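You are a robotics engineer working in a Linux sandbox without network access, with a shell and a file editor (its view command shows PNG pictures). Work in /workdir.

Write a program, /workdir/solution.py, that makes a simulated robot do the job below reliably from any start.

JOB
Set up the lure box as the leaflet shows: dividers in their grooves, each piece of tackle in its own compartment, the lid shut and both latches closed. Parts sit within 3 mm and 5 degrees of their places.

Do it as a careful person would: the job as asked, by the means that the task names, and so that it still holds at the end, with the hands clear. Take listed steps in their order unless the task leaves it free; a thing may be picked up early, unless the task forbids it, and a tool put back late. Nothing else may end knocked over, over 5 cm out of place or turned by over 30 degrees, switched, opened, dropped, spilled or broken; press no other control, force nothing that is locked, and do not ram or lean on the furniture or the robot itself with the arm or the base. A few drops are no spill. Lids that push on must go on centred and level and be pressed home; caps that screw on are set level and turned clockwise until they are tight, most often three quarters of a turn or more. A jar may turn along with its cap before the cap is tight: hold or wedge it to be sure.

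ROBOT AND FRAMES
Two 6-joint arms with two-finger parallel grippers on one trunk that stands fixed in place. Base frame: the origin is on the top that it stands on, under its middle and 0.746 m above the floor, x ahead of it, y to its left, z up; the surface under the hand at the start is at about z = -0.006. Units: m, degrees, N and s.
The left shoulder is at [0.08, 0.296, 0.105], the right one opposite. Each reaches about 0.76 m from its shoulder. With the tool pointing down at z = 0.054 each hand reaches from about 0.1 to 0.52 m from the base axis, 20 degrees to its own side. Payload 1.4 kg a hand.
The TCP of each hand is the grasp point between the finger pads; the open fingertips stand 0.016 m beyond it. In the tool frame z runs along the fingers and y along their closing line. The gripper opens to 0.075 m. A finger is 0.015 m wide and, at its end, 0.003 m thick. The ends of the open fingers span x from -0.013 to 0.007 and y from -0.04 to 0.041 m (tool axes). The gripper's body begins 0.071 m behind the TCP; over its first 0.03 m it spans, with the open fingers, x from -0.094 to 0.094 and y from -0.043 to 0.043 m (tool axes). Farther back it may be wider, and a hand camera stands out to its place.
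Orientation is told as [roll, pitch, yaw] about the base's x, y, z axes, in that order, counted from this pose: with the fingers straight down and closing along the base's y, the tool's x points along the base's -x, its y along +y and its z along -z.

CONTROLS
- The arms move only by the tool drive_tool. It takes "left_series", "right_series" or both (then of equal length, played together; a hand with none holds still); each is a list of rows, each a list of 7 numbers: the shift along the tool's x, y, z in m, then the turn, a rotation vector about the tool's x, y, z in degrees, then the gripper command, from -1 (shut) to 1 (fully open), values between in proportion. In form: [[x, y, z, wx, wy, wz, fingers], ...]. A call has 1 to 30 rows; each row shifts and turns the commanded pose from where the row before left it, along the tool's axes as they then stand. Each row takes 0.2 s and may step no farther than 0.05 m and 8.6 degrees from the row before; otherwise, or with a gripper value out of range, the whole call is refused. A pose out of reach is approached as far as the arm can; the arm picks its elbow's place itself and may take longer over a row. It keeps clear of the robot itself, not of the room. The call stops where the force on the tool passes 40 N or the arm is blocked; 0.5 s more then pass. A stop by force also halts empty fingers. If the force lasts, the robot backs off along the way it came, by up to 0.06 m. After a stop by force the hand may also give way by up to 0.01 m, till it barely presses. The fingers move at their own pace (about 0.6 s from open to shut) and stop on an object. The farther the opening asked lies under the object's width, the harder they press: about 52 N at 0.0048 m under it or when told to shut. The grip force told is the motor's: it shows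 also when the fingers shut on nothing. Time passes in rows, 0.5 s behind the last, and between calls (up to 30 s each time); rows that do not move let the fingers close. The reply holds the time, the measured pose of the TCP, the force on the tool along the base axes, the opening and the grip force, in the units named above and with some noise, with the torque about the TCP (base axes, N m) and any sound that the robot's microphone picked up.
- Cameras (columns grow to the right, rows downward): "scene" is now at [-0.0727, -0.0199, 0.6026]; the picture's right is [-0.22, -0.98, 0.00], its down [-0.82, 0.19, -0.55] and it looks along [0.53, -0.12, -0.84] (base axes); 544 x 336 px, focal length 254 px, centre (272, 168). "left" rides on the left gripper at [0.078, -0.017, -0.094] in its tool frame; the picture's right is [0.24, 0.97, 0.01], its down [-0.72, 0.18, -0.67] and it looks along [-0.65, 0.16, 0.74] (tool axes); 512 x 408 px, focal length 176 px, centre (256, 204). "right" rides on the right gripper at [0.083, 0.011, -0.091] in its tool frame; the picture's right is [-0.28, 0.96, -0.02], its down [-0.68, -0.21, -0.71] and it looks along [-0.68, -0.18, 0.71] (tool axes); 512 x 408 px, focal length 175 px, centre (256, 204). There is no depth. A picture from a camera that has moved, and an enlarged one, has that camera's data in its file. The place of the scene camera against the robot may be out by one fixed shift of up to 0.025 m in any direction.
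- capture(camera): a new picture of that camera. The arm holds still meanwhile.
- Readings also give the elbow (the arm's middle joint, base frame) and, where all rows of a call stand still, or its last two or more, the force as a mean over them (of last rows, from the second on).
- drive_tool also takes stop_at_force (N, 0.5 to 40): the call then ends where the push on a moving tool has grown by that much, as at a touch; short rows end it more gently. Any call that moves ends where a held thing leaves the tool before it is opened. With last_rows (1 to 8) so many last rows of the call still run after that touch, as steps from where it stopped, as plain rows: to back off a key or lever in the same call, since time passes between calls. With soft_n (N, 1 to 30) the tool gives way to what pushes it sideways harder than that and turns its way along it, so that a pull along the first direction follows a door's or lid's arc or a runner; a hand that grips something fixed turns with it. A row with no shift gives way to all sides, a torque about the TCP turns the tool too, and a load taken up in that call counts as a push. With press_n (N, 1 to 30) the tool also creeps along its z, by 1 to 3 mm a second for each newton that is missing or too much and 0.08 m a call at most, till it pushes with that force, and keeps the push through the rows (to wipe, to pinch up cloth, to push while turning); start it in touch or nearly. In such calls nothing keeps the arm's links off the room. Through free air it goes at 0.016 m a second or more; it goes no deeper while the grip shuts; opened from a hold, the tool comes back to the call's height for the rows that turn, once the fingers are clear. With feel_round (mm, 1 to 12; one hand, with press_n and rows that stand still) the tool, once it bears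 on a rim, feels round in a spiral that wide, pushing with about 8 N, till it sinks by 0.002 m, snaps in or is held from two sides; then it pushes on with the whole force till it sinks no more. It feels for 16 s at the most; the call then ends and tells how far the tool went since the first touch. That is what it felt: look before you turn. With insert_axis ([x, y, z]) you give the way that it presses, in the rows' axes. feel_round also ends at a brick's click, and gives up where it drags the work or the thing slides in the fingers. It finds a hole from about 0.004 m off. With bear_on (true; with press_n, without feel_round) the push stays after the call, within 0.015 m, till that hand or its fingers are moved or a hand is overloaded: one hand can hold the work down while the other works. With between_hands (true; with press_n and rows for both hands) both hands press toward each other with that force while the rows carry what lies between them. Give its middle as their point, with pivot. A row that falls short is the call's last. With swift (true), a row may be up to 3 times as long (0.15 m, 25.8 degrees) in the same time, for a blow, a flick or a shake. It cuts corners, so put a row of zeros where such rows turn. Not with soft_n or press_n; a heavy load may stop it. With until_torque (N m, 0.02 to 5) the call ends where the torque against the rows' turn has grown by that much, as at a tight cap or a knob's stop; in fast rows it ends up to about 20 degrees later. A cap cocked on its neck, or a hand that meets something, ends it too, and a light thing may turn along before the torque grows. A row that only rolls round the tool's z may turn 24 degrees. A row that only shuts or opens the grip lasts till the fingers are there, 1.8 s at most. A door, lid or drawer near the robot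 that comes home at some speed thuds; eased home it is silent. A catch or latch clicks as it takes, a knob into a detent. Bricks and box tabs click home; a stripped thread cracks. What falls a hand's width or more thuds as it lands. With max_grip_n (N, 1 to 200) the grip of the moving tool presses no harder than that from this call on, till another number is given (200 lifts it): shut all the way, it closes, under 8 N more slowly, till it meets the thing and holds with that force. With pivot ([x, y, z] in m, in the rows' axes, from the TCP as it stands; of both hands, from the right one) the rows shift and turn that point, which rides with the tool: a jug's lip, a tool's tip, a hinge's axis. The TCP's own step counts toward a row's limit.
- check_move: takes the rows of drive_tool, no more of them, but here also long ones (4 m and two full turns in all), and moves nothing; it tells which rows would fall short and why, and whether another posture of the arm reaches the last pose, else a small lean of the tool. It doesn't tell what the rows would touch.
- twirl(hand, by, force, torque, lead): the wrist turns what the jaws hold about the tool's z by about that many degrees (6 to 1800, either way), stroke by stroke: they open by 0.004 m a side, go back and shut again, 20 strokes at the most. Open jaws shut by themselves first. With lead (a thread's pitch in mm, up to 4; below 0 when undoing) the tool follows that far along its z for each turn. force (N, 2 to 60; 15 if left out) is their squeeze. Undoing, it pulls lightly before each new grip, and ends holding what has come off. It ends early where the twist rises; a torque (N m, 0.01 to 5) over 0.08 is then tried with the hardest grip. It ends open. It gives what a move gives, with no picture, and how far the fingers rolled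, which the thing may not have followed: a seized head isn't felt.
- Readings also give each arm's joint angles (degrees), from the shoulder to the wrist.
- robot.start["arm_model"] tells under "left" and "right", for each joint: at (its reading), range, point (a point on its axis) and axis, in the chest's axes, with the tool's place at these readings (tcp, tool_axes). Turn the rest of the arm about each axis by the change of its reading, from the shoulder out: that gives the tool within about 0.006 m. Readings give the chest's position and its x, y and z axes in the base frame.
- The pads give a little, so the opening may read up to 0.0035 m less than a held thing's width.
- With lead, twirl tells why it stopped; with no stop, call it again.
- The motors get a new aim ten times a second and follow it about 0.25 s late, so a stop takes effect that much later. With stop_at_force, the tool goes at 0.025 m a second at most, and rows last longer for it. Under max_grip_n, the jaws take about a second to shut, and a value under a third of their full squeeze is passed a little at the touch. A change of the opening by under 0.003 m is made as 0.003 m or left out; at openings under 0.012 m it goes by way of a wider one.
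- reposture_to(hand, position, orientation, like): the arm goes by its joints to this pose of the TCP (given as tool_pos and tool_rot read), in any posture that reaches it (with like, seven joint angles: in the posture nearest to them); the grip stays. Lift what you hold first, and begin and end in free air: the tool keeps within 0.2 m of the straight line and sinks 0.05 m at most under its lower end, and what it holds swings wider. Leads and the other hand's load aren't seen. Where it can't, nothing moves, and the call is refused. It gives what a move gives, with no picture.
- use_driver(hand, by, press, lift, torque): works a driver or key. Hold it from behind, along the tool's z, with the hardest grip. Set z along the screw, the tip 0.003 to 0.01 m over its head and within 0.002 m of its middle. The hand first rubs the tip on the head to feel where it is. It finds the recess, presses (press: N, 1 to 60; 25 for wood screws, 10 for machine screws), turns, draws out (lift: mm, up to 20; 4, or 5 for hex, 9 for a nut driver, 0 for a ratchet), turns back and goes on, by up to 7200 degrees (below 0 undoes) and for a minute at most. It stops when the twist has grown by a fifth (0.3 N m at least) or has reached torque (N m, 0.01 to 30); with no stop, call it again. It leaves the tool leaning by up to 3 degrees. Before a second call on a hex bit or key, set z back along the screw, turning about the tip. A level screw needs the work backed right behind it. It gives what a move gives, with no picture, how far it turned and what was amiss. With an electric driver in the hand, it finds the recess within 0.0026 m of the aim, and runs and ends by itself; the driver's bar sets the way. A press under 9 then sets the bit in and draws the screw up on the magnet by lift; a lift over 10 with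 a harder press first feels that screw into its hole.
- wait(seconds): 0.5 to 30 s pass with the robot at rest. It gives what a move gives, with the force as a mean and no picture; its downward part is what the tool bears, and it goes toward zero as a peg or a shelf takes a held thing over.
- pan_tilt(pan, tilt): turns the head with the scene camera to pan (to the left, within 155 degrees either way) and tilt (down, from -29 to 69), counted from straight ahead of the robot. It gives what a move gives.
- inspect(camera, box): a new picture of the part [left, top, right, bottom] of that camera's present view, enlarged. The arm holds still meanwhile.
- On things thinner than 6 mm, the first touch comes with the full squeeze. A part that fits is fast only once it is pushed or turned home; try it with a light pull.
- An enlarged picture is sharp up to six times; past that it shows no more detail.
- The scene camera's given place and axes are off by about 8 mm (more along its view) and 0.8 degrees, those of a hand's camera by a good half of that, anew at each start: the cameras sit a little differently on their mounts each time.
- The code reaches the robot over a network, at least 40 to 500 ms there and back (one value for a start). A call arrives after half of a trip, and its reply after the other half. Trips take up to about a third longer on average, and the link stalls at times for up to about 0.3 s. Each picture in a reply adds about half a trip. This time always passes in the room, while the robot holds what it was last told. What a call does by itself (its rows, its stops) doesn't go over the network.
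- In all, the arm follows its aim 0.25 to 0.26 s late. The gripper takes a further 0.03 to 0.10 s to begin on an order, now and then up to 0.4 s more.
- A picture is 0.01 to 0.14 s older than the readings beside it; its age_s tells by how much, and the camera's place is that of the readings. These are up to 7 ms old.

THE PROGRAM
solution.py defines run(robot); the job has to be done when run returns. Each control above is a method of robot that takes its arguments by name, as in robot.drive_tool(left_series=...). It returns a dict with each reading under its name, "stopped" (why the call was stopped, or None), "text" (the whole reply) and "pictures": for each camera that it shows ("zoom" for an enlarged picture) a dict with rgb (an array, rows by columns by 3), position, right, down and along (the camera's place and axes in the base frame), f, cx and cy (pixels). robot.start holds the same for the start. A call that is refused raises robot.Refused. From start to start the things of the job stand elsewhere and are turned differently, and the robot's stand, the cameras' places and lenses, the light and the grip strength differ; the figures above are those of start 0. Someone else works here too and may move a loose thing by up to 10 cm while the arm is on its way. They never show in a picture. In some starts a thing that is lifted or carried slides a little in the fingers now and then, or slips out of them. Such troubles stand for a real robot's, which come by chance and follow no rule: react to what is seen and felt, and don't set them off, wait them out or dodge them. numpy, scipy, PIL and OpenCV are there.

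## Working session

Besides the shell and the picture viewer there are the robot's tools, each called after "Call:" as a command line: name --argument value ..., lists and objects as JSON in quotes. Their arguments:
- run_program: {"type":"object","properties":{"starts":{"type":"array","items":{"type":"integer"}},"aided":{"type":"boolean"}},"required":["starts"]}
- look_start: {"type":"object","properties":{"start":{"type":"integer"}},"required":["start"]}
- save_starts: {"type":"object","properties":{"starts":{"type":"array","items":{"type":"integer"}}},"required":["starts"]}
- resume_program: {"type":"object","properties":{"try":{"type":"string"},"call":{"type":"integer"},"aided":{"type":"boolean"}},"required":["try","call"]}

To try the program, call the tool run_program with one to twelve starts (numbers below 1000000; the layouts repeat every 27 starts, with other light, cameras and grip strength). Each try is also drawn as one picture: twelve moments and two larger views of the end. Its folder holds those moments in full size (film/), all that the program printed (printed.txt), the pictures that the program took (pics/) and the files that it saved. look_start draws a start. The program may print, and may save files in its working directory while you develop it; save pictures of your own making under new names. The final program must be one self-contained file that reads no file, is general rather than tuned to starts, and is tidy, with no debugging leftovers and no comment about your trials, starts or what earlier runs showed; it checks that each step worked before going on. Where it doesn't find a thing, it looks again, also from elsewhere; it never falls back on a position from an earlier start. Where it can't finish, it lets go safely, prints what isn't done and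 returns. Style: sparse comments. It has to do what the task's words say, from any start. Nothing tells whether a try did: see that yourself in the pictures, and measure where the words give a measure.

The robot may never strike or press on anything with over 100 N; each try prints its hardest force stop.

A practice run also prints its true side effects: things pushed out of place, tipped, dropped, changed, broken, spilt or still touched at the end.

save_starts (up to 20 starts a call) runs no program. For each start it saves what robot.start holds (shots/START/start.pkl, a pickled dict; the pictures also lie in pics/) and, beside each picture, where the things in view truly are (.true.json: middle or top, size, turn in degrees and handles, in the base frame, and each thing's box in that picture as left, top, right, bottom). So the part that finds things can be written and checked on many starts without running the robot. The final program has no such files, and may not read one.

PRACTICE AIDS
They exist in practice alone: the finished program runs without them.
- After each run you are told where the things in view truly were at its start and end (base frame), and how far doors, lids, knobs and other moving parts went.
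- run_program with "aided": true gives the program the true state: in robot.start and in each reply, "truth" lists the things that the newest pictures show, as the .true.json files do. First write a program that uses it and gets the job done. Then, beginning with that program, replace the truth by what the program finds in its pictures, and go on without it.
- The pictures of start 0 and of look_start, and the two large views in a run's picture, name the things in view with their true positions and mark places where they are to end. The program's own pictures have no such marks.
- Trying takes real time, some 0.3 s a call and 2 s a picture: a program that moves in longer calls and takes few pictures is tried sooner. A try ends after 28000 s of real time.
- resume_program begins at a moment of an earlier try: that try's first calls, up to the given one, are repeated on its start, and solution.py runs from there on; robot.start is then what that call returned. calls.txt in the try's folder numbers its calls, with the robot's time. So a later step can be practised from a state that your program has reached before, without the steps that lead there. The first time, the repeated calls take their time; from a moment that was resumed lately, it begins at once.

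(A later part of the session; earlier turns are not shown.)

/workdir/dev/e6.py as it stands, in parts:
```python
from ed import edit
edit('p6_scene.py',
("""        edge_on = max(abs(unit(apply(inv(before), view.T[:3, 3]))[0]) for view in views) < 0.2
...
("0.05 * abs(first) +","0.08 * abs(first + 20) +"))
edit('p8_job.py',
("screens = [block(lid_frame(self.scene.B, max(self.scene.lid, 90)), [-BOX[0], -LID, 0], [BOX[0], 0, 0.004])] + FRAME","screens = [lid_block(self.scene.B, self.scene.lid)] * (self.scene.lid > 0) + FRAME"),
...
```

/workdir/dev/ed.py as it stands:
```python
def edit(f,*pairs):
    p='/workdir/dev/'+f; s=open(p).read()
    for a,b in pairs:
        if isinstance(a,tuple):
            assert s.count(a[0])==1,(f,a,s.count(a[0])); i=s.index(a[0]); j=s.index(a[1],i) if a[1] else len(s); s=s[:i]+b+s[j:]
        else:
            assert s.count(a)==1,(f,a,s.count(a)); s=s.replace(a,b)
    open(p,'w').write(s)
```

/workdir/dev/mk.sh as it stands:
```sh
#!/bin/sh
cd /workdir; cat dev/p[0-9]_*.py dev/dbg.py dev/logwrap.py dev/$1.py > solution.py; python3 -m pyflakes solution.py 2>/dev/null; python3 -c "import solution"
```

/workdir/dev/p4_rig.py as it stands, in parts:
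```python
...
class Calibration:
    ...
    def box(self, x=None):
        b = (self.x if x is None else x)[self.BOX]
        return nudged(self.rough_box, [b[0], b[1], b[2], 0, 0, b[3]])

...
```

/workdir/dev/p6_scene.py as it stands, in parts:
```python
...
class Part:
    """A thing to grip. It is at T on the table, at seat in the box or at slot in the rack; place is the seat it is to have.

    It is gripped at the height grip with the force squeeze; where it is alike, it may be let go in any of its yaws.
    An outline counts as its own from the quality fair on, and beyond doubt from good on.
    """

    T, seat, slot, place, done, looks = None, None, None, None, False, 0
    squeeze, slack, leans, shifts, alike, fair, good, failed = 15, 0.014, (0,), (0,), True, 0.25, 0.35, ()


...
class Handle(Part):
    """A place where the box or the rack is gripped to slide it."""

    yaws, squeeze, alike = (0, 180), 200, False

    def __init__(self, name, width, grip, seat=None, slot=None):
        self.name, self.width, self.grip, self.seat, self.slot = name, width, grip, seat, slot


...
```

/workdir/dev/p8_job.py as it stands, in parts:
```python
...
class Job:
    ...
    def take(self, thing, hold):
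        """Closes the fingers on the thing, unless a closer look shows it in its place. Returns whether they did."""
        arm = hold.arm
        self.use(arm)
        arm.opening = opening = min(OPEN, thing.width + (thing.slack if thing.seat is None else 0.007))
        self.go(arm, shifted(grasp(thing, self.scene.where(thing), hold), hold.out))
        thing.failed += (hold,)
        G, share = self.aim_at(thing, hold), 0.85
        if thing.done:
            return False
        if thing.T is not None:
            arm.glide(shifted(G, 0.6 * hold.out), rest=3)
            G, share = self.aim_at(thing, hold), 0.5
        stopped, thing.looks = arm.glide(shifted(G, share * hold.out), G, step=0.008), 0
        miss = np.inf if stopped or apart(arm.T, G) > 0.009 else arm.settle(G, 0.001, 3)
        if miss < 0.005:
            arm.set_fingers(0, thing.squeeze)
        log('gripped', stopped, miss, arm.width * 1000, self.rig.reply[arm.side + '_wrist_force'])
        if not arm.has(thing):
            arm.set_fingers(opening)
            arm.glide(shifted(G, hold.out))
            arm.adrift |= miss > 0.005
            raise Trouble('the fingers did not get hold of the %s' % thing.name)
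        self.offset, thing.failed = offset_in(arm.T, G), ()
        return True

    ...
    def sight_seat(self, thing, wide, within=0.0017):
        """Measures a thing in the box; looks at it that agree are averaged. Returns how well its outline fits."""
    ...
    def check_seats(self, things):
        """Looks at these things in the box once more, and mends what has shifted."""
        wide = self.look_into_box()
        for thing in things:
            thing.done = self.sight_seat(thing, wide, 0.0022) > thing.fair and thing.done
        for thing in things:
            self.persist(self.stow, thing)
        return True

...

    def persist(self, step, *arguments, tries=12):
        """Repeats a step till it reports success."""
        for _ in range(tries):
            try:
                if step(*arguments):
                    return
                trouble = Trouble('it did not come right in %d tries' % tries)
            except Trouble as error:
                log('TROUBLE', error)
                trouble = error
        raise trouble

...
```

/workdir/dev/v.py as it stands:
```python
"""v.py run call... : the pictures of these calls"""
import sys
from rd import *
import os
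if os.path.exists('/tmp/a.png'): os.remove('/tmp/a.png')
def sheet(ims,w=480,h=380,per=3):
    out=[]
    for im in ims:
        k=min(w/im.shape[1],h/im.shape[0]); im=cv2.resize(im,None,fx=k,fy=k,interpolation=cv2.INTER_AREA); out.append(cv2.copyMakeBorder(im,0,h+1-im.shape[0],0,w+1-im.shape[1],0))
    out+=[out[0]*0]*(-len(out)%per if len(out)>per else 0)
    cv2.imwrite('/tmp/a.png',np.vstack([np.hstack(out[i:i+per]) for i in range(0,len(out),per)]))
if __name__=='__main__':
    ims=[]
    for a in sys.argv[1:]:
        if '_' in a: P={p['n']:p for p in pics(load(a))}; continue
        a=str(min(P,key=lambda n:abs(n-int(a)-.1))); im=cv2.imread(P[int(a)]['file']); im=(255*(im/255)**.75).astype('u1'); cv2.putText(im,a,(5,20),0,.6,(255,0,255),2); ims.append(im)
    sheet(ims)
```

```bash
cd /workdir/dev && python3 - <<'E'
from ed import edit
edit('p8_job.py',("""        for thing in things:
            thing.done = self.sight_seat(thing, wide, 0.0022)""","""        for thing in things:
            thing.looks = 0
            thing.done = self.sight_seat(thing, wide, 0.0022)"""),("tries=12","tries=18"))
E
sed -n 1,175p p7_plan.py; python3 v.py 049_start441 334 354 374
```

```text
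# ---------------------------------------------------------------- choosing grasps

PAD = np.array([-0.001, 0.0, TIP - 0.005])
TILTS = (0, -8, -15, -22, -30, -36, -42, -43.5, -45, -48, -51, 10, 20, 30, 40)
Hold = namedtuple('Hold', 'merit arm tilt lean shift yaw out')


def leeway(way):
    """The degrees by which these joint settings stay off the joints' limits and off the stretched elbow."""
    return np.minimum(np.array(way) - Q_LOW - [0, 0, 19, 0, 0, 0], Q_HIGH - way).min()


def grasp(thing, T, hold):
    """The tool's pose for a hold on the thing at T. The flattest holds, for the farthest reach, stay short of its middle."""
    R = rz(hold.yaw) @ rx(hold.lean) @ DOWN @ ry(hold.tilt)
    low = ((FINGER[:, :3] - PAD) @ (R[2] * [1, 0, 1]) - FINGER[:, 3]).min() - abs(R[2, 1]) * (thing.width + thing.slack) / 2
    short = ramp(hold.tilt, -42, -45) * (0.003 + 0.2 * thing.width) * unit(R[:, 2] * [1, 1, 0])
    return T @ pose([hold.shift, 0, max(thing.grip, 0.0025 - low)] - R @ PAD - short, R)


def offset_in(tool, G):
    """How far a thing sits off its hold when the fingers close at tool instead of G; they centre it on their line."""
    miss = inv(tool) @ G
    return pose(miss[:3, 3] * [1, 0, 1], rot(rotvec(miss[:3, :3]) * [0, 1, 0]))


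def rated(thing, T, hold, space, boxed):
    """The hold with its merit (about the clearance in mm) and its way out, or None where it is impossible."""
    G, best = grasp(thing, T, hold), None
    q = hold.arm.solve(G, 2)
    room, own = (-1, -1) if q is None else space.gaps(q)
    if T[2, 2] < 0.96:
        room = min(room, 3 * ((moved(G, space.hand) @ [0, 0, 1, -1]).min() - apply(T, thing.grip * UP)[2] + thing.grip - 0.002))
    if min(room, own) < -0.001:
        return None
    ways = [0.035 * UP] if isinstance(thing, Divider) and not boxed else [0.05 * UP, 0.045 * unit(UP - 2 * G[:3, 2]) + 0.007 * UP][:2 - boxed]
    for out in ways:
        above = hold.arm.solve(shifted(G, out), 2)
        if above is not None:
            least, own_least = np.minimum((room, own), space.gaps(above))
            limit = min(leeway([q, above]), 10)
            awkward = 0.03 * abs(hold.tilt) + 0.15 * abs(hold.lean) + 300 * abs(hold.shift) + 2 * ramp(hold.tilt, -42, -45)
            merit = (1000 * min(3 * least + 0.004 if boxed else least, 0.012, own_least / 2, 0.0015 * limit) +
                     0.2 * limit - awkward - ramp(q[2], 48, 28))
            if min(least, own_least) > -0.001 and (best is None or merit > best.merit + 0.5):
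                best = hold._replace(merit=merit, out=out)
    return best


def grip_space(scene, thing, arm, boxed):
    """The free space for a hand at the thing. Nothing else may come between the fingers with a piece of tackle."""
    width = min(OPEN, thing.width + (0.006 if boxed else thing.slack))
    span = beads(*([PAD[0], side * (width / 2 - 0.003), PAD[2], 0.003] for side in (-1, 1)), 11) if thing in scene.tackle else None
    return scene.space(arm, width, span, [thing], dip=0.02, planning=True)


def much_alike(a, b):
    return a.arm is b.arm and abs(a.tilt - b.tilt) < 10 and abs(wrap(a.yaw - b.yaw)) < 20


def holds(scene, thing, T, boxed, styles=None):
    """All holds on the thing at T, best first; those that have failed count less. A style is (arm, tilt, lean, shift)."""
    styles = styles or list(itertools.product(scene.rig.able, TILTS, thing.leans, thing.shifts[:1 if boxed else None]))
    spaces = {arm: grip_space(scene, thing, arm, boxed) for arm in {style[0] for style in styles}}
    found = [rated(thing, T, Hold(0, *style, yaw, None), spaces[style[0]], boxed) for style in styles for yaw in thing.yaws]
    found = [hold._replace(merit=hold.merit - 1.5 * sum(much_alike(hold, other) for other in thing.failed)) for hold in found if hold]
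    return sorted(found, key=lambda hold: -hold.merit)


def styles_of(found, count):
    """The best few styles of each arm among these holds."""
    styles = list(dict.fromkeys(hold[1:5] for hold in found))
    return [s for k, s in enumerate(styles) if sum(better[0] is s[0] for better in styles[:k]) < count]


def top(found):
    return found[0][0] if found else -np.inf


def pairs(thing, firsts, lasts):
    """(merit, first, last) for the holds at two places that are one and the same in the hand, best first."""
    def kind(hold):
        return hold[1:5 if thing.alike else 6]

    best = {kind(hold): hold for hold in reversed(lasts)}
    found = [(a, best[kind(a)]) for a in firsts if kind(a) in best]
    return sorted([(min(a.merit, b.merit) + 0.1 * (a.merit + b.merit) - 3 * (not a.arm.calibrated), a, b) for a, b in found],
                  key=lambda leg: -leg[0])


def stopover(scene, thing, firsts, lasts, spots):
    """A place on the table where the thing can be taken anew: (merit, the legs that lead there, its pose)."""
    styles, (P, room), best = [styles_of(firsts, 4), styles_of(lasts, 3)], spots, (-np.inf, [], None)
    if not (firsts and lasts):
        return best
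    start = firsts[0].arm.T if scene.where(thing) is None else scene.where(thing)
    cost = 0.08 * (norm(P - start[:3, 3], axis=1) + norm(P - scene.B[:3, 3], axis=1)) - np.minimum(room, 0.11)
    for hold in (max(found, key=lambda hold: hold.merit + 3 * hold.arm.calibrated) for found in (firsts, lasts)):
        cost += 4 * (norm(P[:, :2] - ARM_BASE[hold.arm.side][:2], axis=1) - 0.33 + 0.003 * hold.tilt) ** 2
    for k in range(min(len(P), 70)):
        p = P[np.argmin(cost)]
        cost += 0.1 * np.exp(-(norm(P - p, axis=1) / 0.025) ** 2)
        for yaw in [0] if thing.alike else range(0, 360, 30):
            S = pose(p, rz(yaw))
            there = pairs(thing, firsts, holds(scene, thing, S, False, styles[0]))
            onward = there and pairs(thing, holds(scene, thing, S, False, styles[1]), lasts)
            if onward:
                merits = top(there), top(onward)
                best = max(best, (0.9 * min(merits) + 0.1 * max(merits), there, S), key=lambda found: found[0])
        if best[0] > min(top(firsts), top(lasts)) - 0.2 * k:
            break
    return best


# ---------------------------------------------------------------- sliding the box or the rack

Slide = namedtuple('Slide', 'merit goal handle hold in_the_way')


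def poses_around(T, reach, step, turns):
    """Poses near T, each with the length of the way there."""
    steps = np.arange(-reach, reach + 1e-6, step)
    return [(np.hypot(x, y) + 0.002 * abs(a), nudged(T, [x, y, 0, 0, 0, rad(a)])) for x in steps for y in steps for a in turns]


def best_slide(scene, body, goals, worth, view, movable):
    """The best slide of a body to one of the goals (cost, pose); worth(scene) rates the outcome, up to 10.

    Only the movable tackle may be in its way.
    """
    start, outline = scene.pose_of(body), OUTLINES[body]
    loose = [t for t in scene.dividers + scene.tackle if t.T is not None]
    solids = Solids([t.solid(t.T) for t in loose] + scene.supposing(body, pose(9 * UP)).blocks(loose) + FRAME)
    view, options = scene.mask(view, [(T, half + 0.01, r) for T, half, r in scene.blocks()]), []
    needed = np.minimum(solids.distances(apply(start, outline[:, :3])).min(1) - 0.002, 0.016)
    for cost, goal in goals:
        swept = np.vstack([apply(T, outline[:, :3]) for T in between(start, goal, 7)[1:]])
        hit = solids.distances(swept).min(1) < needed
        in_the_way = list(itertools.compress(loose, hit))
        if not hit[len(loose):].any() and all(t in movable for t in in_the_way):
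            strange = (gather([view], 'pale', swept[swept[:, 2] < scene.z + 0.03], 1.0) < 0.3).mean()
            options.append((cost + 0.15 * len(in_the_way) + 2 * strange, goal, in_the_way))
    best = Slide(-12, None, None, None, None)
    for cost, goal, in_the_way in sorted(options, key=lambda option: option[0]):
        if 10 - 30 * cost <= best.merit:
            break
        merit = min(worth(scene.supposing(body, goal)), 10) - 30 * cost
        for k, handle in enumerate(HANDLES[body]):
            if merit - 0.1 * k <= best.merit:
                break
            found = None
            for there in (scene.supposing(body, T) for T in between(start, goal, 3)):
                here = holds(there, handle, there.where(handle), body == 'box', found and styles_of(found, 20))
                found = here if found is None else [first._replace(merit=m) for m, first, _ in pairs(handle, found, here)]
                if not found:
                    break
            if merit - 0.1 * k + min(top(found) - 7, 0) > best.merit:
                best = Slide(merit - 0.1 * k + min(top(found) - 7, 0), goal, handle, found[0], in_the_way)
    return best if best.hold else None


# ---------------------------------------------------------------- strokes for the lid and the latches

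CAGE, CAGE_DEPTH, PINCH = 0.06, 0.02, 0.045
Stroke = namedtuple('Stroke', 'merit arm style')


def fingertips(B, point, lean, yaw, tilt):
    """The tool's pose with the fingertips' middle at a point of the box."""
    R = rx(lean) @ ry(tilt) @ rz(yaw) @ DOWN
    return B @ pose(point - TIP * R[:, 2], R)
```

View /tmp/a.png

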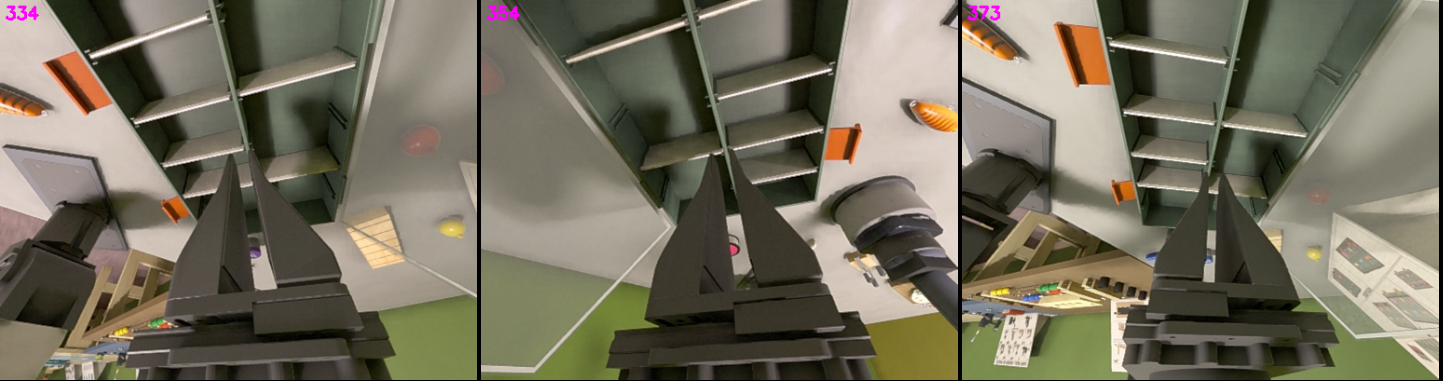

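```bash
cd /workdir/dev && python3 - <<'E'
from ed import edit
edit('p8_job.py',("(thing.slack if thing.seat is None else 0.007)","(thing.slack if thing.seat is None else thing.play)"))
edit('p7_plan.py',("(0.006 if boxed else thing.slack)","(thing.play - 0.001 if boxed else thing.slack)"))
edit('p6_scene.py',("""    squeeze, slack, leans, shifts, alike, fair, good, failed = 15, 0.014, (0,), (0,), True, 0.25, 0.35, ()
""","""    squeeze, slack, play, leans, shifts, alike, fair, good, failed = 15, 0.014, 0.007, (0,), (0,), True, 0.25, 0.35, ()
"""),
("""it may be let go in any of its yaws.
""","""it may be let go in any of its yaws.
    The fingers open wider than it by slack on the table and by play in the box.
"""),
("    yaws, squeeze, alike = (0, 180), 200, False","    yaws, squeeze, play, alike = (0, 180), 200, 0.018, False"))
E
sed -n 310,345p ../runs/049_start440/out.txt | cut -c1-150;  sed -n 192,210p ../runs/049_start440/out.txt | cut -c1-150; sed -n 176,223p ../runs/049_start441/out.txt | grep -v " go \| box right\|sight\|held" | cut -c1-150
```

```text
512 919 set [ 0.736 -1.2    0.424]
516 924 box right 0.591 0.592 [0.3 0.6 0.  0.  0.  0.1]
517 924 seat leader spool 0.403 [ 1.1 -1.6  0.1  0.   0.  -0. ] 
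517 924 plan leader spool 3.745 4.421 4.562
519 936 go right [-125.    0.   65.   75.    0.    0.] 20 None
525 938 stopover 5.549 [ 0.4   -0.46   0.002]
527 951 go right [31. 56. 33. 81.  9. 41.] 17 None
528 951 box right 0.588 0.588 [ 0.3 -1.6  0.   0.   0.  -0.3]
529 951 seat leader spool 0.393 [ 1.1 -1.6  0.1  0.   0.  -0. ] 
529 951 take leader spool 3.745 right (-15, 0, 0, 300) 3.721 moved [ 0.1 -2.1  0.   0.   0.  -0.3] 
530 955 gripped None inf 62.400 [9.3, 7.0, 4.9]
532 958 TROUBLE the fingers did not get hold of the leader spool
532 958 plan leader spool 2.221 2.830 2.726
534 970 go right [-125.    0.   65.   75.    0.    0.] 22 None
536 973 go right [-125.    0.   65.   75.    0.    0.] 2 None
542 974 stopover 3.865 [ 0.4   -0.46   0.002]
544 988 go right [31. 57. 32. 81. 10. 41.] 17 None
545 988 box right 0.593 0.592 [-0.  -0.5  0.   0.   0.  -0.1]
546 988 seat leader spool 0.403 [ 5.4 -3.1  0.1  0.   0.  -0. ] 
546 988 take leader spool 2.221 right (-15, 0, 0, 300) None moved [ 4.2 -2.2 -0.   0.   0.  -0.1] 
546 988 TROUBLE the leader spool is not where it was
546 988 plan leader spool 0.111 2.193 0.341
548 1001 go right [-125.    0.   65.   75.    0.    0.] 22 None
554 1002 stopover 1.685 [ 0.42  -0.46   0.002]
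560 1006 SLIDE box -0.063 [ 2.7 35.3  0.   0.   0.  45. ] (-8, 0, 0, 0) 16.787 []
562 1045 go right [ 32.  26.  77.  70.  -3. -17.] 2 None
563 1045 box right 0.610 0.609 [0.3 0.1 0.  0.  0.  0.1]
563 1045 take box 16.787 right (-8, 0, 0, 0) 13.760 moved [0.3 0.1 0.  0.  0.  0.1] 
566 1051 gripped None 0.000 2.700 [1.0, 1.8, 4.4]
568 1063 slid [ 0.6  1.1 -0.1 -0.  -0.2  2.1] [-4.5, -4.2, 0.3]
569 1065 SHORT arm can: row 1 (row 1: the arm can't take that pose from this posture; short by 0.0 m and 3.0
571 1068 box right 0.582 0.581 [ 0.2 -0.2 -0.   0.   0.  -0.6]
571 1068 after [-0.2  0.2 -0.   0.   0.  -2.7]
571 1068 plan leader spool 3.453 10.982 1.897
573 1077 go right [-125.    0.   65.   75.    0.    0.] 2 None
575 1080 go right [-125.    0.   65.   75.    0.    0.] 2 None
295 504 plan yellow bobber 14.000 7.123 9.190
296 512 go right [-22.  20.  92.  55.  -5. -21.] 9 None
298 512 rolled 0.032 1.432 -0.390 108.094
298 512 sight 0.018
298 512 rolled 0.752 0.264 0.068 74.770
298 512 found yellow bobber [ 0.485 -0.504  0.007] 22.167 0.772 0.752
298 512 take yellow bobber 13.550 right (-15, 0, 0, 0) None moved [ 69.3 -70.5   5.7 -64.4 -38.    0.5] 
298 512 TROUBLE the yellow bobber is not where it was
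298 512 plan yellow bobber 12.800 7.123 -inf
299 524 go right [-125.    0.   65.   75.    0.    0.] 2 None
305 525 stopover 9.377 [ 0.34  -0.42   0.002]
306 534 go right [-20.  24.  93.  36.  21.  34.] 2 None
308 534 rolled 0.741 0.444 0.204 41.500
308 534 sight 0.741
308 534 take yellow bobber 12.800 right (40, 0, 0, 300) 7.637 moved [-6.1  1.4  8.7 33.7  9.8 -2.9] 
308 534 TROUBLE the yellow bobber is not where it was
308 534 plan yellow bobber 13.400 7.123 -inf
309 547 go right [-125.    0.   65.   75.    0.    0.] 2 None
315 548 stopover 9.879 [ 0.36  -0.42   0.002]
225 410 == stow the red bobber
225 410 plan red bobber -inf 10.914 -inf
232 431 found yellow bobber [ 0.627 -0.207 -0.002] 0.000 0.993 0.587
232 431 SLIDE box 0.573 [-13.5 -54.2   0.    0.    0.  -15. ] (0, 0, 0, 0) 17.080 ['blue crankbait']
236 459 take blue crankbait 13.760 right (-8, 0, 0, 180) 13.760 moved [ 0.6 -0.8 -0.2  0.   0.   0.5] 
239 463 take blue crankbait 13.760 right (-8, 0, 0, 180) 13.760 moved [ 0.2 -0.1 -0.   0.   0.   0. ] 
245 473 gripped None 0.002 18.200 [-3.1, -3.2, -0.1]
254 501 take box 17.080 right (0, 0, 0, 0) 14.000 moved [ 0.1  0.8 -0.1  0.   0.  -0.1] 
259 510 gripped None 0.001 2.500 [2.8, 2.7, 0.1]
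260 514 slid [ 3.   1.5  0.9 -0.3  0.6 -0.7] [5.7, 2.9, -0.6]
263 518 after [-3.7  2.  -0.2  0.   0.   0.7]
263 518 plan red bobber 4.270 10.914 -inf
271 530 stopover 3.552 [ 0.28   0.12  -0.002]
315 625 cal [0.68  0.432 0.    0.    0.574 0.    0.    0.    0.    0.    0.    0.    0.    0.   ]
315 625 cal [0.698 0.633 0.575 0.567 0.637 0.541 0.607 0.605 0.621 0.625 0.603 0.611 0.678 0.63 ]
315 625 cal [0.575 0.566 0.637 0.543 0.607 0.605 0.621 0.625 0.604 0.611 0.68  0.631 0.696 0.606]
315 625 cal [0.636 0.541 0.607 0.605 0.62  0.626 0.604 0.611 0.68  0.63  0.696 0.605 0.576 0.566]
317 640 rolled 0.493 -0.070 -0.244 0.053
317 640 found yellow bobber [ 0.605 -0.078 -0.002] 0.000 0.224 0.489
318 640 rolled 0.055 1.390 -0.049 106.471
322 647 found red bobber [ 0.437 -0.093 -0.002] 0.000 1.000 0.611
324 650 TROUBLE the red bobber is not where it was
```

```bash
cd /workdir && sh dev/mk.sh r10
```

```text
(no output)
```

Call:
run_program --starts '[437,445,446,447,448,449,450,451,452]'

```text
start 437: the program ran to its end; ended at 1580 s after 926 calls; force stops 0; side effects: none; picture: runs/056_start437/film.png
truly, at the start (base frame, m): lure box middle [0.278, 0.109, 0.016], turned 99.0 degrees; divider middle [0.441, -0.135, 0.019], turned -4.0 degrees; divider middle [0.475, -0.137, 0.019], turned -4.0 degrees; divider middle [0.509, -0.14, 0.019], turned -4.0 degrees; divider middle [0.542, -0.142, 0.019], turned -4.0 degrees; divider middle [0.576, -0.145, 0.019], turned -4.0 degrees; divider middle [0.61, -0.148, 0.019], turned -4.0 degrees; round bobber middle [0.717, -0.149, 0.01], turned -128.0 degrees; split shot tub middle [0.428, -0.041, 0.007], turned 84.0 degrees; round bobber middle [0.219, -0.198, 0.01], turned 117.0 degrees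; swivel tub middle [0.117, -0.18, 0.007], turned -101.0 degrees; leader spool middle [0.37, -0.236, 0.002], turned 12.0 degrees; small crankbait middle [0.006, 0.134, 0.002], turned -82.0 degrees; small crankbait middle [0.293, -0.129, 0.002], turned -16.0 degrees; small crankbait middle [0.105, -0.105, 0.002], turned 99.0 degrees; right lure box latch middle [0.368, 0.199, 0.021], turned to 70.0 degrees (shut 0.0, open 70.0)
truly, at the end (base frame, m): lure box middle [0.273, 0.107, 0.016], turned 102.0 degrees; divider middle [0.329, 0.029, 0.017], turned -78.0 degrees; divider middle [0.32, 0.072, 0.017], turned -78.0 degrees; divider middle [0.31, 0.115, 0.017], turned -78.0 degrees; divider middle [0.238, 0.055, 0.017], turned -78.0 degrees; divider middle [0.301, 0.158, 0.017], turned 102.0 degrees; divider middle [0.22, 0.141, 0.017], turned -78.0 degrees; round bobber middle [0.334, 0.006, 0.014], turned 50.0 degrees; split shot tub middle [0.325, 0.05, 0.011], turned -98.0 degrees; round bobber middle [0.315, 0.094, 0.014], turned 69.0 degrees; swivel tub middle [0.307, 0.137, 0.011], turned -29.0 degrees; leader spool middle [0.293, 0.204, 0.006], turned 131.0 degrees; small crankbait middle [0.25, 0.013, 0.006], turned 102.0 degrees; small crankbait middle [0.231, 0.1, 0.006], turned 102.0 degrees; small crankbait middle [0.212, 0.186, 0.006], turned 101.0 degrees; right lure box latch middle [0.341, 0.198, 0.033], turned to -0.0 degrees (shut 0.0, open 70.0)
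truly, parts that move: right lure box latch turns from 0 (shut) to 70 (open) degrees: 70 at the start, -0 to 70 on the way, -0 at the end; lure box lid turns from 0 (shut) to 130 (open) degrees: 130 at the start, 75.6 to 130 on the way, 75.6 at the end; left lure box latch turns from 0 (shut) to 70 (open) degrees: 70 at the start, -0 to 70 on the way, -0 at the end
END 1783 360 418

start 445: the program ran to its end; ended at 2493 s after 1988 calls; force stops 0; side effects: tb divider5 is still touched; picture: runs/056_start445/film.png
truly, at the start (base frame, m): lure box middle [0.283, -0.579, 0.016], turned -93.0 degrees; divider middle [0.07, -0.755, 0.019], turned -113.0 degrees; divider middle [0.056, -0.786, 0.019], turned -113.0 degrees; divider middle [0.043, -0.817, 0.019], turned -113.0 degrees; divider middle [0.029, -0.848, 0.019], turned -113.0 degrees; divider middle [0.016, -0.88, 0.019], turned -113.0 degrees; divider middle [0.002, -0.911, 0.019], turned -113.0 degrees; round bobber middle [0.411, -0.738, 0.011], turned -3.0 degrees; split shot tub middle [0.333, -0.807, 0.008], turned 66.0 degrees; round bobber middle [0.166, -0.743, 0.011], turned 80.0 degrees; leader spool middle [0.229, -0.808, 0.003], turned -5.0 degrees; small crankbait middle [0.307, -0.39, 0.003], turned -166.0 degrees; small crankbait middle [0.102, -0.489, 0.003], turned 41.0 degrees; small crankbait middle [0.225, -0.251, 0.003], turned 117.0 degrees; lure lower shell middle [0.268, 0.277, 0.018], turned -96.0 degrees; treble hook middle [0.291, 0.459, 0.003], turned -102.0 degrees
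truly, at the end (base frame, m): lure box middle [0.283, -0.582, 0.016], turned -94.0 degrees; divider middle [0.251, -0.492, 0.017], turned 86.0 degrees; divider middle [0.248, -0.535, 0.017], turned 86.0 degrees; divider middle [0.245, -0.58, 0.017], turned -94.0 degrees; divider middle [0.242, -0.623, 0.017], turned -94.0 degrees; divider middle [-0.002, -0.828, 0.054], turned -143.0 degrees; divider middle [-0.022, -0.857, 0.019], turned -143.0 degrees; round bobber middle [0.411, -0.738, 0.011], turned -3.0 degrees; split shot tub middle [0.333, -0.807, 0.008], turned 66.0 degrees; round bobber middle [0.166, -0.743, 0.011], turned 80.0 degrees; swivel tub middle [0.171, -0.379, 0.008], turned 85.0 degrees; leader spool middle [0.229, -0.808, 0.003], turned -5.0 degrees; small crankbait middle [0.307, -0.39, 0.003], turned -166.0 degrees; small crankbait middle [0.225, -0.251, 0.003], turned 117.0 degrees; divider block middle [0.045, -0.807, 0.003], turned -143.0 degrees; right lure box latch middle [0.176, -0.65, 0.022], turned to 70.0 degrees (shut 0.0, open 70.0)
truly, parts that move: left lure box latch turns from 0 (shut) to 70 (open) degrees: 70 at the start, 70 to 70 on the way, 70 at the end; lure box lid turns from 0 (shut) to 130 (open) degrees: 130 at the start, 130 to 130 on the way, 130 at the end; right lure box latch turns from 0 (shut) to 70 (open) degrees: 70 at the start, 70 to 70 on the way, 70 at the end
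Could not fit divider 5: the divider does not go into its place.
Not done: fit divider 5; fit divider 6; check the dividers; stow the red bobber; stow the split shot tub; stow the yellow bobber; stow the swivel tub; stow the leader spool; stow the orange crankbait; stow the blue crankbait; stow the white crankbait; put the box back; put the divider block back; check the filled box; put the box back; put the divider block back; shut the lid; close the left latch; close the right latch.
Could not move the hands clear: the divider does not come down onto the table.
END 3570 225 442

start 446: the program ran to its end; ended at 1293 s after 817 calls; force stops 0; side effects: none; picture: runs/056_start446/film.png
truly, at the start (base frame, m): lure box middle [0.294, 0.017, 0.022], turned -4.0 degrees; divider middle [0.477, -0.183, 0.025], turned -5.0 degrees; divider middle [0.51, -0.197, 0.025], turned -5.0 degrees; divider middle [0.545, -0.189, 0.025], turned -5.0 degrees; divider middle [0.579, -0.192, 0.025], turned -5.0 degrees; divider middle [0.611, -0.194, 0.025], turned -5.0 degrees; divider middle [0.647, -0.197, 0.025], turned -5.0 degrees; round bobber middle [0.568, 0.021, 0.017], turned 168.0 degrees; split shot tub middle [0.099, 0.017, 0.014], turned 65.0 degrees; round bobber middle [0.62, -0.091, 0.017], turned 140.0 degrees; swivel tub middle [0.632, 0.081, 0.014], turned -163.0 degrees; leader spool middle [0.371, -0.254, 0.009], turned 159.0 degrees; small crankbait middle [0.059, -0.131, 0.009], turned -107.0 degrees; small crankbait middle [0.027, 0.095, 0.009], turned -126.0 degrees; small crankbait middle [0.207, -0.191, 0.009], turned 47.0 degrees; lure box lid middle [0.305, 0.163, 0.111], turned to 130.0 degrees (shut 0.0, open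 130.0)
truly, at the end (base frame, m): lure box middle [0.292, 0.015, 0.022], turned -5.0 degrees; divider middle [0.201, -0.016, 0.023], turned 175.0 degrees; divider middle [0.245, -0.02, 0.023], turned 175.0 degrees; divider middle [0.289, -0.023, 0.023], turned -5.0 degrees; divider middle [0.334, -0.026, 0.023], turned -5.0 degrees; divider middle [0.252, 0.064, 0.023], turned -5.0 degrees; divider middle [0.34, 0.057, 0.023], turned -5.0 degrees; round bobber middle [0.177, -0.015, 0.021], turned -77.0 degrees; split shot tub middle [0.224, -0.018, 0.018], turned -120.0 degrees; round bobber middle [0.267, -0.021, 0.021], turned 135.0 degrees; swivel tub middle [0.312, -0.026, 0.018], turned -154.0 degrees; leader spool middle [0.377, -0.031, 0.013], turned -116.0 degrees; small crankbait middle [0.21, 0.065, 0.013], turned -5.0 degrees; small crankbait middle [0.297, 0.058, 0.013], turned -5.0 degrees; small crankbait middle [0.384, 0.051, 0.013], turned -6.0 degrees; leaflet middle [0.584, 0.272, 0.132], turned 3.0 degrees
truly, parts that move: lure box lid turns from 0 (shut) to 130 (open) degrees: 130 at the start, 90.9 to 130 on the way, 90.9 at the end; left lure box latch turns from 0 (shut) to 70 (open) degrees: 70 at the start, -0 to 70 on the way, -0 at the end; right lure box latch turns from 0 (shut) to 70 (open) degrees: 70 at the start, -0 to 70 on the way, -0 at the end
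END 1333 195 418

start 447: the program ran to its end; ended at 7722 s after 4993 calls; force stops 0; side effects: none; picture: runs/056_start447/film.png
truly, at the start (base frame, m): lure box middle [0.332, -0.118, 0.018], turned -38.0 degrees; divider middle [0.422, -0.283, 0.021], turned -31.0 degrees; divider middle [0.451, -0.3, 0.021], turned -31.0 degrees; divider middle [0.48, -0.318, 0.021], turned -31.0 degrees; divider middle [0.509, -0.336, 0.021], turned -31.0 degrees; divider middle [0.538, -0.353, 0.021], turned -31.0 degrees; divider middle [0.567, -0.371, 0.021], turned -31.0 degrees; round bobber middle [0.223, -0.231, 0.013], turned -156.0 degrees; split shot tub middle [0.127, 0.075, 0.01], turned -57.0 degrees; round bobber middle [0.147, -0.239, 0.013], turned -139.0 degrees; swivel tub middle [0.537, -0.235, 0.01], turned -10.0 degrees; leader spool middle [0.427, -0.527, 0.005], turned 37.0 degrees; small crankbait middle [0.361, 0.073, 0.005], turned 115.0 degrees; small crankbait middle [0.175, 0.166, 0.005], turned -122.0 degrees; small crankbait middle [0.091, -0.15, 0.005], turned -87.0 degrees; right lure box latch middle [0.329, -0.245, 0.024], turned to 70.0 degrees (shut 0.0, open 70.0)
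truly, at the end (base frame, m): lure box middle [0.326, -0.106, 0.018], turned -37.0 degrees; divider middle [0.233, -0.083, 0.019], turned -37.0 degrees; divider middle [0.268, -0.11, 0.019], turned -38.0 degrees; divider middle [0.303, -0.137, 0.019], turned -37.0 degrees; divider middle [0.319, -0.044, 0.019], turned -37.0 degrees; divider middle [0.337, -0.163, 0.019], turned 143.0 degrees; divider middle [0.388, -0.097, 0.019], turned -37.0 degrees; round bobber middle [0.216, -0.07, 0.017], turned 34.0 degrees; split shot tub middle [0.25, -0.096, 0.014], turned 175.0 degrees; round bobber middle [0.285, -0.123, 0.017], turned -162.0 degrees; swivel tub middle [0.319, -0.148, 0.014], turned -47.0 degrees; leader spool middle [0.374, -0.191, 0.009], turned 44.0 degrees; small crankbait middle [0.282, -0.018, 0.009], turned -37.0 degrees; small crankbait middle [0.352, -0.072, 0.009], turned -38.0 degrees; small crankbait middle [0.422, -0.125, 0.009], turned -38.0 degrees
truly, parts that move: right lure box latch turns from 0 (shut) to 70 (open) degrees: 70 at the start, -0 to 70 on the way, -0 at the end; lure box lid turns from 0 (shut) to 130 (open) degrees: 130 at the start, 93.2 to 130 on the way, 93.2 at the end; left lure box latch turns from 0 (shut) to 70 (open) degrees: 70 at the start, -0 to 70 on the way, -0 at the end
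Could not check the filled box: the divider is out of reach.
END 9984 3891 432

start 448: the program ran to its end; ended at 1200 s after 615 calls; force stops 0; side effects: none; picture: runs/056_start448/film.png
truly, at the start (base frame, m): lure box middle [0.314, -0.123, 0.021], turned -63.0 degrees; divider middle [0.227, -0.36, 0.024], turned -88.0 degrees; divider middle [0.242, -0.393, 0.024], turned -88.0 degrees; divider middle [0.244, -0.427, 0.024], turned -88.0 degrees; divider middle [0.245, -0.461, 0.024], turned -88.0 degrees; divider middle [0.262, -0.494, 0.024], turned -89.0 degrees; divider middle [0.247, -0.529, 0.024], turned -88.0 degrees; round bobber middle [0.044, -0.085, 0.016], turned -6.0 degrees; split shot tub middle [0.389, -0.494, 0.013], turned -177.0 degrees; round bobber middle [0.189, -0.185, 0.016], turned -149.0 degrees; swivel tub middle [0.436, -0.277, 0.013], turned 96.0 degrees; leader spool middle [0.52, -0.49, 0.008], turned -42.0 degrees; small crankbait middle [0.165, 0.09, 0.008], turned -20.0 degrees; small crankbait middle [0.275, 0.15, 0.008], turned 28.0 degrees; small crankbait middle [0.063, 0.14, 0.008], turned -164.0 degrees; divider block middle [0.244, -0.443, 0.008], turned -88.0 degrees
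truly, at the end (base frame, m): lure box middle [0.314, -0.124, 0.021], turned -62.0 degrees; divider middle [0.281, -0.142, 0.022], turned -62.0 degrees; divider middle [0.239, -0.064, 0.022], turned -62.0 degrees; divider middle [0.301, -0.18, 0.022], turned -62.0 degrees; divider middle [0.334, -0.064, 0.022], turned -62.0 degrees; divider middle [0.374, -0.142, 0.022], turned -62.0 degrees; divider middle [0.26, -0.103, 0.022], turned -62.0 degrees; round bobber middle [0.228, -0.044, 0.02], turned -8.0 degrees; split shot tub middle [0.249, -0.083, 0.017], turned -59.0 degrees; round bobber middle [0.27, -0.121, 0.02], turned -31.0 degrees; swivel tub middle [0.289, -0.162, 0.017], turned 34.0 degrees; leader spool middle [0.321, -0.22, 0.012], turned -11.0 degrees; small crankbait middle [0.311, -0.027, 0.012], turned -63.0 degrees; small crankbait middle [0.353, -0.105, 0.012], turned -62.0 degrees; small crankbait middle [0.393, -0.183, 0.012], turned -63.0 degrees; pine post middle [-0.119, -0.832, 0.016], turned -141.0 degrees
truly, parts that move: right lure box latch turns from 0 (shut) to 70 (open) degrees: 70 at the start, -0 to 70 on the way, -0 at the end; left lure box latch turns from 0 (shut) to 70 (open) degrees: 70 at the start, -0 to 70 on the way, -0 at the end; lure box lid turns from 0 (shut) to 130 (open) degrees: 130 at the start, -0 to 130 on the way, -0 at the end
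END 1196 144 417

start 449: the program ran to its end; ended at 1280 s after 778 calls; force stops 0; side effects: none; picture: runs/056_start449/film.png
truly, at the start (base frame, m): lure box middle [0.427, -0.153, 0.019], turned -35.0 degrees; divider middle [0.547, -0.318, 0.022], turned -59.0 degrees; divider middle [0.565, -0.347, 0.022], turned -59.0 degrees; divider middle [0.582, -0.376, 0.022], turned -59.0 degrees; divider middle [0.6, -0.405, 0.022], turned -59.0 degrees; divider middle [0.617, -0.434, 0.022], turned -59.0 degrees; divider middle [0.635, -0.463, 0.022], turned -59.0 degrees; round bobber middle [0.358, -0.334, 0.013], turned -66.0 degrees; split shot tub middle [0.628, -0.214, 0.01], turned -109.0 degrees; round bobber middle [0.632, -0.304, 0.013], turned -78.0 degrees; swivel tub middle [0.112, -0.038, 0.01], turned -148.0 degrees; leader spool middle [0.723, -0.367, 0.005], turned -51.0 degrees; small crankbait middle [0.295, 0.037, 0.005], turned -35.0 degrees; small crankbait middle [0.183, 0.03, 0.005], turned -118.0 degrees; small crankbait middle [0.17, -0.16, 0.005], turned 86.0 degrees; lure box lid middle [0.512, -0.033, 0.108], turned to 130.0 degrees (shut 0.0, open 130.0)
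truly, at the end (base frame, m): lure box middle [0.429, -0.151, 0.019], turned -36.0 degrees; divider middle [0.336, -0.13, 0.02], turned -36.0 degrees; divider middle [0.371, -0.156, 0.02], turned -36.0 degrees; divider middle [0.407, -0.182, 0.02], turned -36.0 degrees; divider middle [0.442, -0.208, 0.02], turned -36.0 degrees; divider middle [0.42, -0.089, 0.02], turned -36.0 degrees; divider middle [0.492, -0.14, 0.02], turned -36.0 degrees; round bobber middle [0.317, -0.119, 0.017], turned 78.0 degrees; split shot tub middle [0.354, -0.143, 0.014], turned -160.0 degrees; round bobber middle [0.388, -0.169, 0.017], turned -144.0 degrees; swivel tub middle [0.424, -0.195, 0.014], turned 115.0 degrees; leader spool middle [0.479, -0.234, 0.009], turned 32.0 degrees; small crankbait middle [0.384, -0.065, 0.009], turned -36.0 degrees; small crankbait middle [0.455, -0.116, 0.009], turned -36.0 degrees; small crankbait middle [0.525, -0.169, 0.009], turned -36.0 degrees
truly, parts that move: lure box lid turns from 0 (shut) to 130 (open) degrees: 130 at the start, 75.7 to 130 on the way, 75.7 at the end; left lure box latch turns from 0 (shut) to 70 (open) degrees: 70 at the start, -0 to 70 on the way, -0 at the end; right lure box latch turns from 0 (shut) to 70 (open) degrees: 70 at the start, -0 to 70 on the way, -0 at the end
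END 1355 208 416

start 450: the program ran to its end; ended at 7594 s after 4172 calls; force stops 0; side effects: none; picture: runs/056_start450/film.png
truly, at the start (base frame, m): lure box middle [0.322, -0.122, 0.018], turned -31.0 degrees; divider middle [0.44, -0.276, 0.021], turned -32.0 degrees; divider middle [0.469, -0.294, 0.021], turned -32.0 degrees; divider middle [0.498, -0.312, 0.021], turned -32.0 degrees; divider middle [0.527, -0.33, 0.021], turned -32.0 degrees; divider middle [0.556, -0.348, 0.021], turned -32.0 degrees; divider middle [0.588, -0.357, 0.021], turned -32.0 degrees; round bobber middle [0.577, -0.271, 0.013], turned -55.0 degrees; split shot tub middle [0.153, -0.18, 0.01], turned -27.0 degrees; round bobber middle [0.507, -0.202, 0.013], turned -48.0 degrees; swivel tub middle [0.561, -0.191, 0.01], turned 6.0 degrees; leader spool middle [0.461, -0.468, 0.005], turned -102.0 degrees; small crankbait middle [0.158, 0.064, 0.005], turned 6.0 degrees; small crankbait middle [0.06, -0.109, 0.005], turned -95.0 degrees; small crankbait middle [0.198, 0.121, 0.005], turned -41.0 degrees; right lure box latch middle [0.334, -0.249, 0.024], turned to 70.0 degrees (shut 0.0, open 70.0)
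truly, at the end (base frame, m): lure box middle [0.32, -0.115, 0.018], turned -33.0 degrees; divider middle [0.225, -0.1, 0.019], turned -33.0 degrees; divider middle [0.262, -0.124, 0.019], turned -33.0 degrees; divider middle [0.299, -0.148, 0.019], turned -33.0 degrees; divider middle [0.308, -0.053, 0.019], turned -33.0 degrees; divider middle [0.336, -0.172, 0.019], turned 147.0 degrees; divider middle [0.382, -0.101, 0.019], turned -33.0 degrees; round bobber middle [0.207, -0.089, 0.017], turned 92.0 degrees; split shot tub middle [0.245, -0.112, 0.014], turned -60.0 degrees; round bobber middle [0.281, -0.136, 0.017], turned -79.0 degrees; swivel tub middle [0.317, -0.159, 0.014], turned -26.0 degrees; leader spool middle [0.374, -0.195, 0.009], turned -106.0 degrees; small crankbait middle [0.271, -0.031, 0.009], turned -34.0 degrees; small crankbait middle [0.345, -0.08, 0.009], turned -33.0 degrees; small crankbait middle [0.418, -0.127, 0.009], turned -34.0 degrees
truly, parts that move: right lure box latch turns from 0 (shut) to 70 (open) degrees: 70 at the start, -0 to 70 on the way, -0 at the end; lure box lid turns from 0 (shut) to 130 (open) degrees: 130 at the start, 82.2 to 130 on the way, 82.2 at the end; left lure box latch turns from 0 (shut) to 70 (open) degrees: 70 at the start, -0 to 70 on the way, -0 at the end
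END 9292 3632 418

start 451: the program ran to its end; ended at 968 s after 660 calls; force stops 0; side effects: none; picture: runs/056_start451/film.png
truly, at the start (base frame, m): lure box middle [0.402, -0.096, 0.017], turned -41.0 degrees; divider middle [0.352, -0.399, 0.02], turned -14.0 degrees; divider middle [0.385, -0.407, 0.02], turned -14.0 degrees; divider middle [0.418, -0.416, 0.02], turned -14.0 degrees; divider middle [0.451, -0.425, 0.02], turned -14.0 degrees; divider middle [0.484, -0.433, 0.02], turned -14.0 degrees; divider middle [0.517, -0.441, 0.02], turned -14.0 degrees; round bobber middle [0.241, -0.28, 0.012], turned 146.0 degrees; split shot tub middle [0.583, -0.297, 0.009], turned 122.0 degrees; round bobber middle [0.246, -0.217, 0.012], turned 85.0 degrees; swivel tub middle [0.106, -0.151, 0.009], turned 3.0 degrees; leader spool middle [0.575, -0.367, 0.004], turned 2.0 degrees; small crankbait middle [0.129, 0.009, 0.004], turned -36.0 degrees; small crankbait middle [0.23, -0.156, 0.004], turned 16.0 degrees; small crankbait middle [0.221, 0.0, 0.004], turned -74.0 degrees; right lure box latch middle [0.392, -0.223, 0.023], turned to 70.0 degrees (shut 0.0, open 70.0)
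truly, at the end (base frame, m): lure box middle [0.403, -0.095, 0.017], turned -41.0 degrees; divider middle [0.412, -0.154, 0.018], turned -41.0 degrees; divider middle [0.378, -0.125, 0.018], turned 140.0 degrees; divider middle [0.345, -0.096, 0.018], turned -40.0 degrees; divider middle [0.311, -0.067, 0.018], turned 140.0 degrees; divider middle [0.398, -0.032, 0.018], turned 139.0 degrees; divider middle [0.466, -0.089, 0.018], turned 140.0 degrees; round bobber middle [0.295, -0.054, 0.016], turned 61.0 degrees; split shot tub middle [0.328, -0.082, 0.013], turned -99.0 degrees; round bobber middle [0.361, -0.109, 0.016], turned 46.0 degrees; swivel tub middle [0.394, -0.138, 0.013], turned -67.0 degrees; leader spool middle [0.445, -0.183, 0.008], turned 51.0 degrees; small crankbait middle [0.364, -0.005, 0.008], turned -40.0 degrees; small crankbait middle [0.432, -0.063, 0.008], turned -41.0 degrees; small crankbait middle [0.499, -0.119, 0.008], turned -41.0 degrees
truly, parts that move: right lure box latch turns from 0 (shut) to 70 (open) degrees: 70 at the start, -0 to 70 on the way, -0 at the end; lure box lid turns from 0 (shut) to 130 (open) degrees: 130 at the start, -0 to 130 on the way, -0 at the end; left lure box latch turns from 0 (shut) to 70 (open) degrees: 70 at the start, -0 to 70 on the way, -0 at the end
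END 1101 146 418

start 452: the program ran to its end; ended at 1101 s after 701 calls; force stops 0; side effects: none; picture: runs/056_start452/film.png
truly, at the start (base frame, m): lure box middle [0.412, -0.153, 0.016], turned -32.0 degrees; divider middle [0.38, -0.331, 0.019], turned -40.0 degrees; divider middle [0.407, -0.353, 0.019], turned -40.0 degrees; divider middle [0.433, -0.375, 0.019], turned -40.0 degrees; divider middle [0.459, -0.397, 0.019], turned -40.0 degrees; divider middle [0.484, -0.418, 0.019], turned -40.0 degrees; divider middle [0.511, -0.441, 0.019], turned -40.0 degrees; round bobber middle [0.242, 0.104, 0.011], turned 142.0 degrees; split shot tub middle [0.51, -0.565, 0.008], turned 133.0 degrees; round bobber middle [0.263, -0.265, 0.011], turned -63.0 degrees; swivel tub middle [0.648, -0.281, 0.008], turned 120.0 degrees; leader spool middle [0.716, -0.367, 0.003], turned 110.0 degrees; small crankbait middle [0.33, 0.075, 0.003], turned -116.0 degrees; small crankbait middle [0.199, -0.124, 0.003], turned 6.0 degrees; small crankbait middle [0.218, -0.339, 0.003], turned -140.0 degrees; lure box lid middle [0.489, -0.028, 0.105], turned to 130.0 degrees (shut 0.0, open 130.0)
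truly, at the end (base frame, m): lure box middle [0.412, -0.152, 0.016], turned -32.0 degrees; divider middle [0.392, -0.184, 0.017], turned -32.0 degrees; divider middle [0.43, -0.208, 0.017], turned -32.0 degrees; divider middle [0.354, -0.162, 0.017], turned -32.0 degrees; divider middle [0.317, -0.139, 0.017], turned -32.0 degrees; divider middle [0.399, -0.091, 0.017], turned -32.0 degrees; divider middle [0.473, -0.137, 0.017], turned -32.0 degrees; round bobber middle [0.297, -0.126, 0.015], turned 111.0 degrees; split shot tub middle [0.336, -0.15, 0.012], turned 102.0 degrees; round bobber middle [0.373, -0.173, 0.015], turned -95.0 degrees; swivel tub middle [0.411, -0.196, 0.012], turned 74.0 degrees; leader spool middle [0.468, -0.23, 0.007], turned 124.0 degrees; small crankbait middle [0.361, -0.068, 0.007], turned -31.0 degrees; small crankbait middle [0.435, -0.115, 0.007], turned -32.0 degrees; small crankbait middle [0.511, -0.163, 0.007], turned -34.0 degrees
truly, parts that move: lure box lid turns from 0 (shut) to 130 (open) degrees: 130 at the start, 58 to 130 on the way, 58 at the end; left lure box latch turns from 0 (shut) to 70 (open) degrees: 70 at the start, -0 to 70 on the way, -0 at the end; right lure box latch turns from 0 (shut) to 70 (open) degrees: 70 at the start, -0 to 70 on the way, -0 at the end
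END 1146 137 412
```

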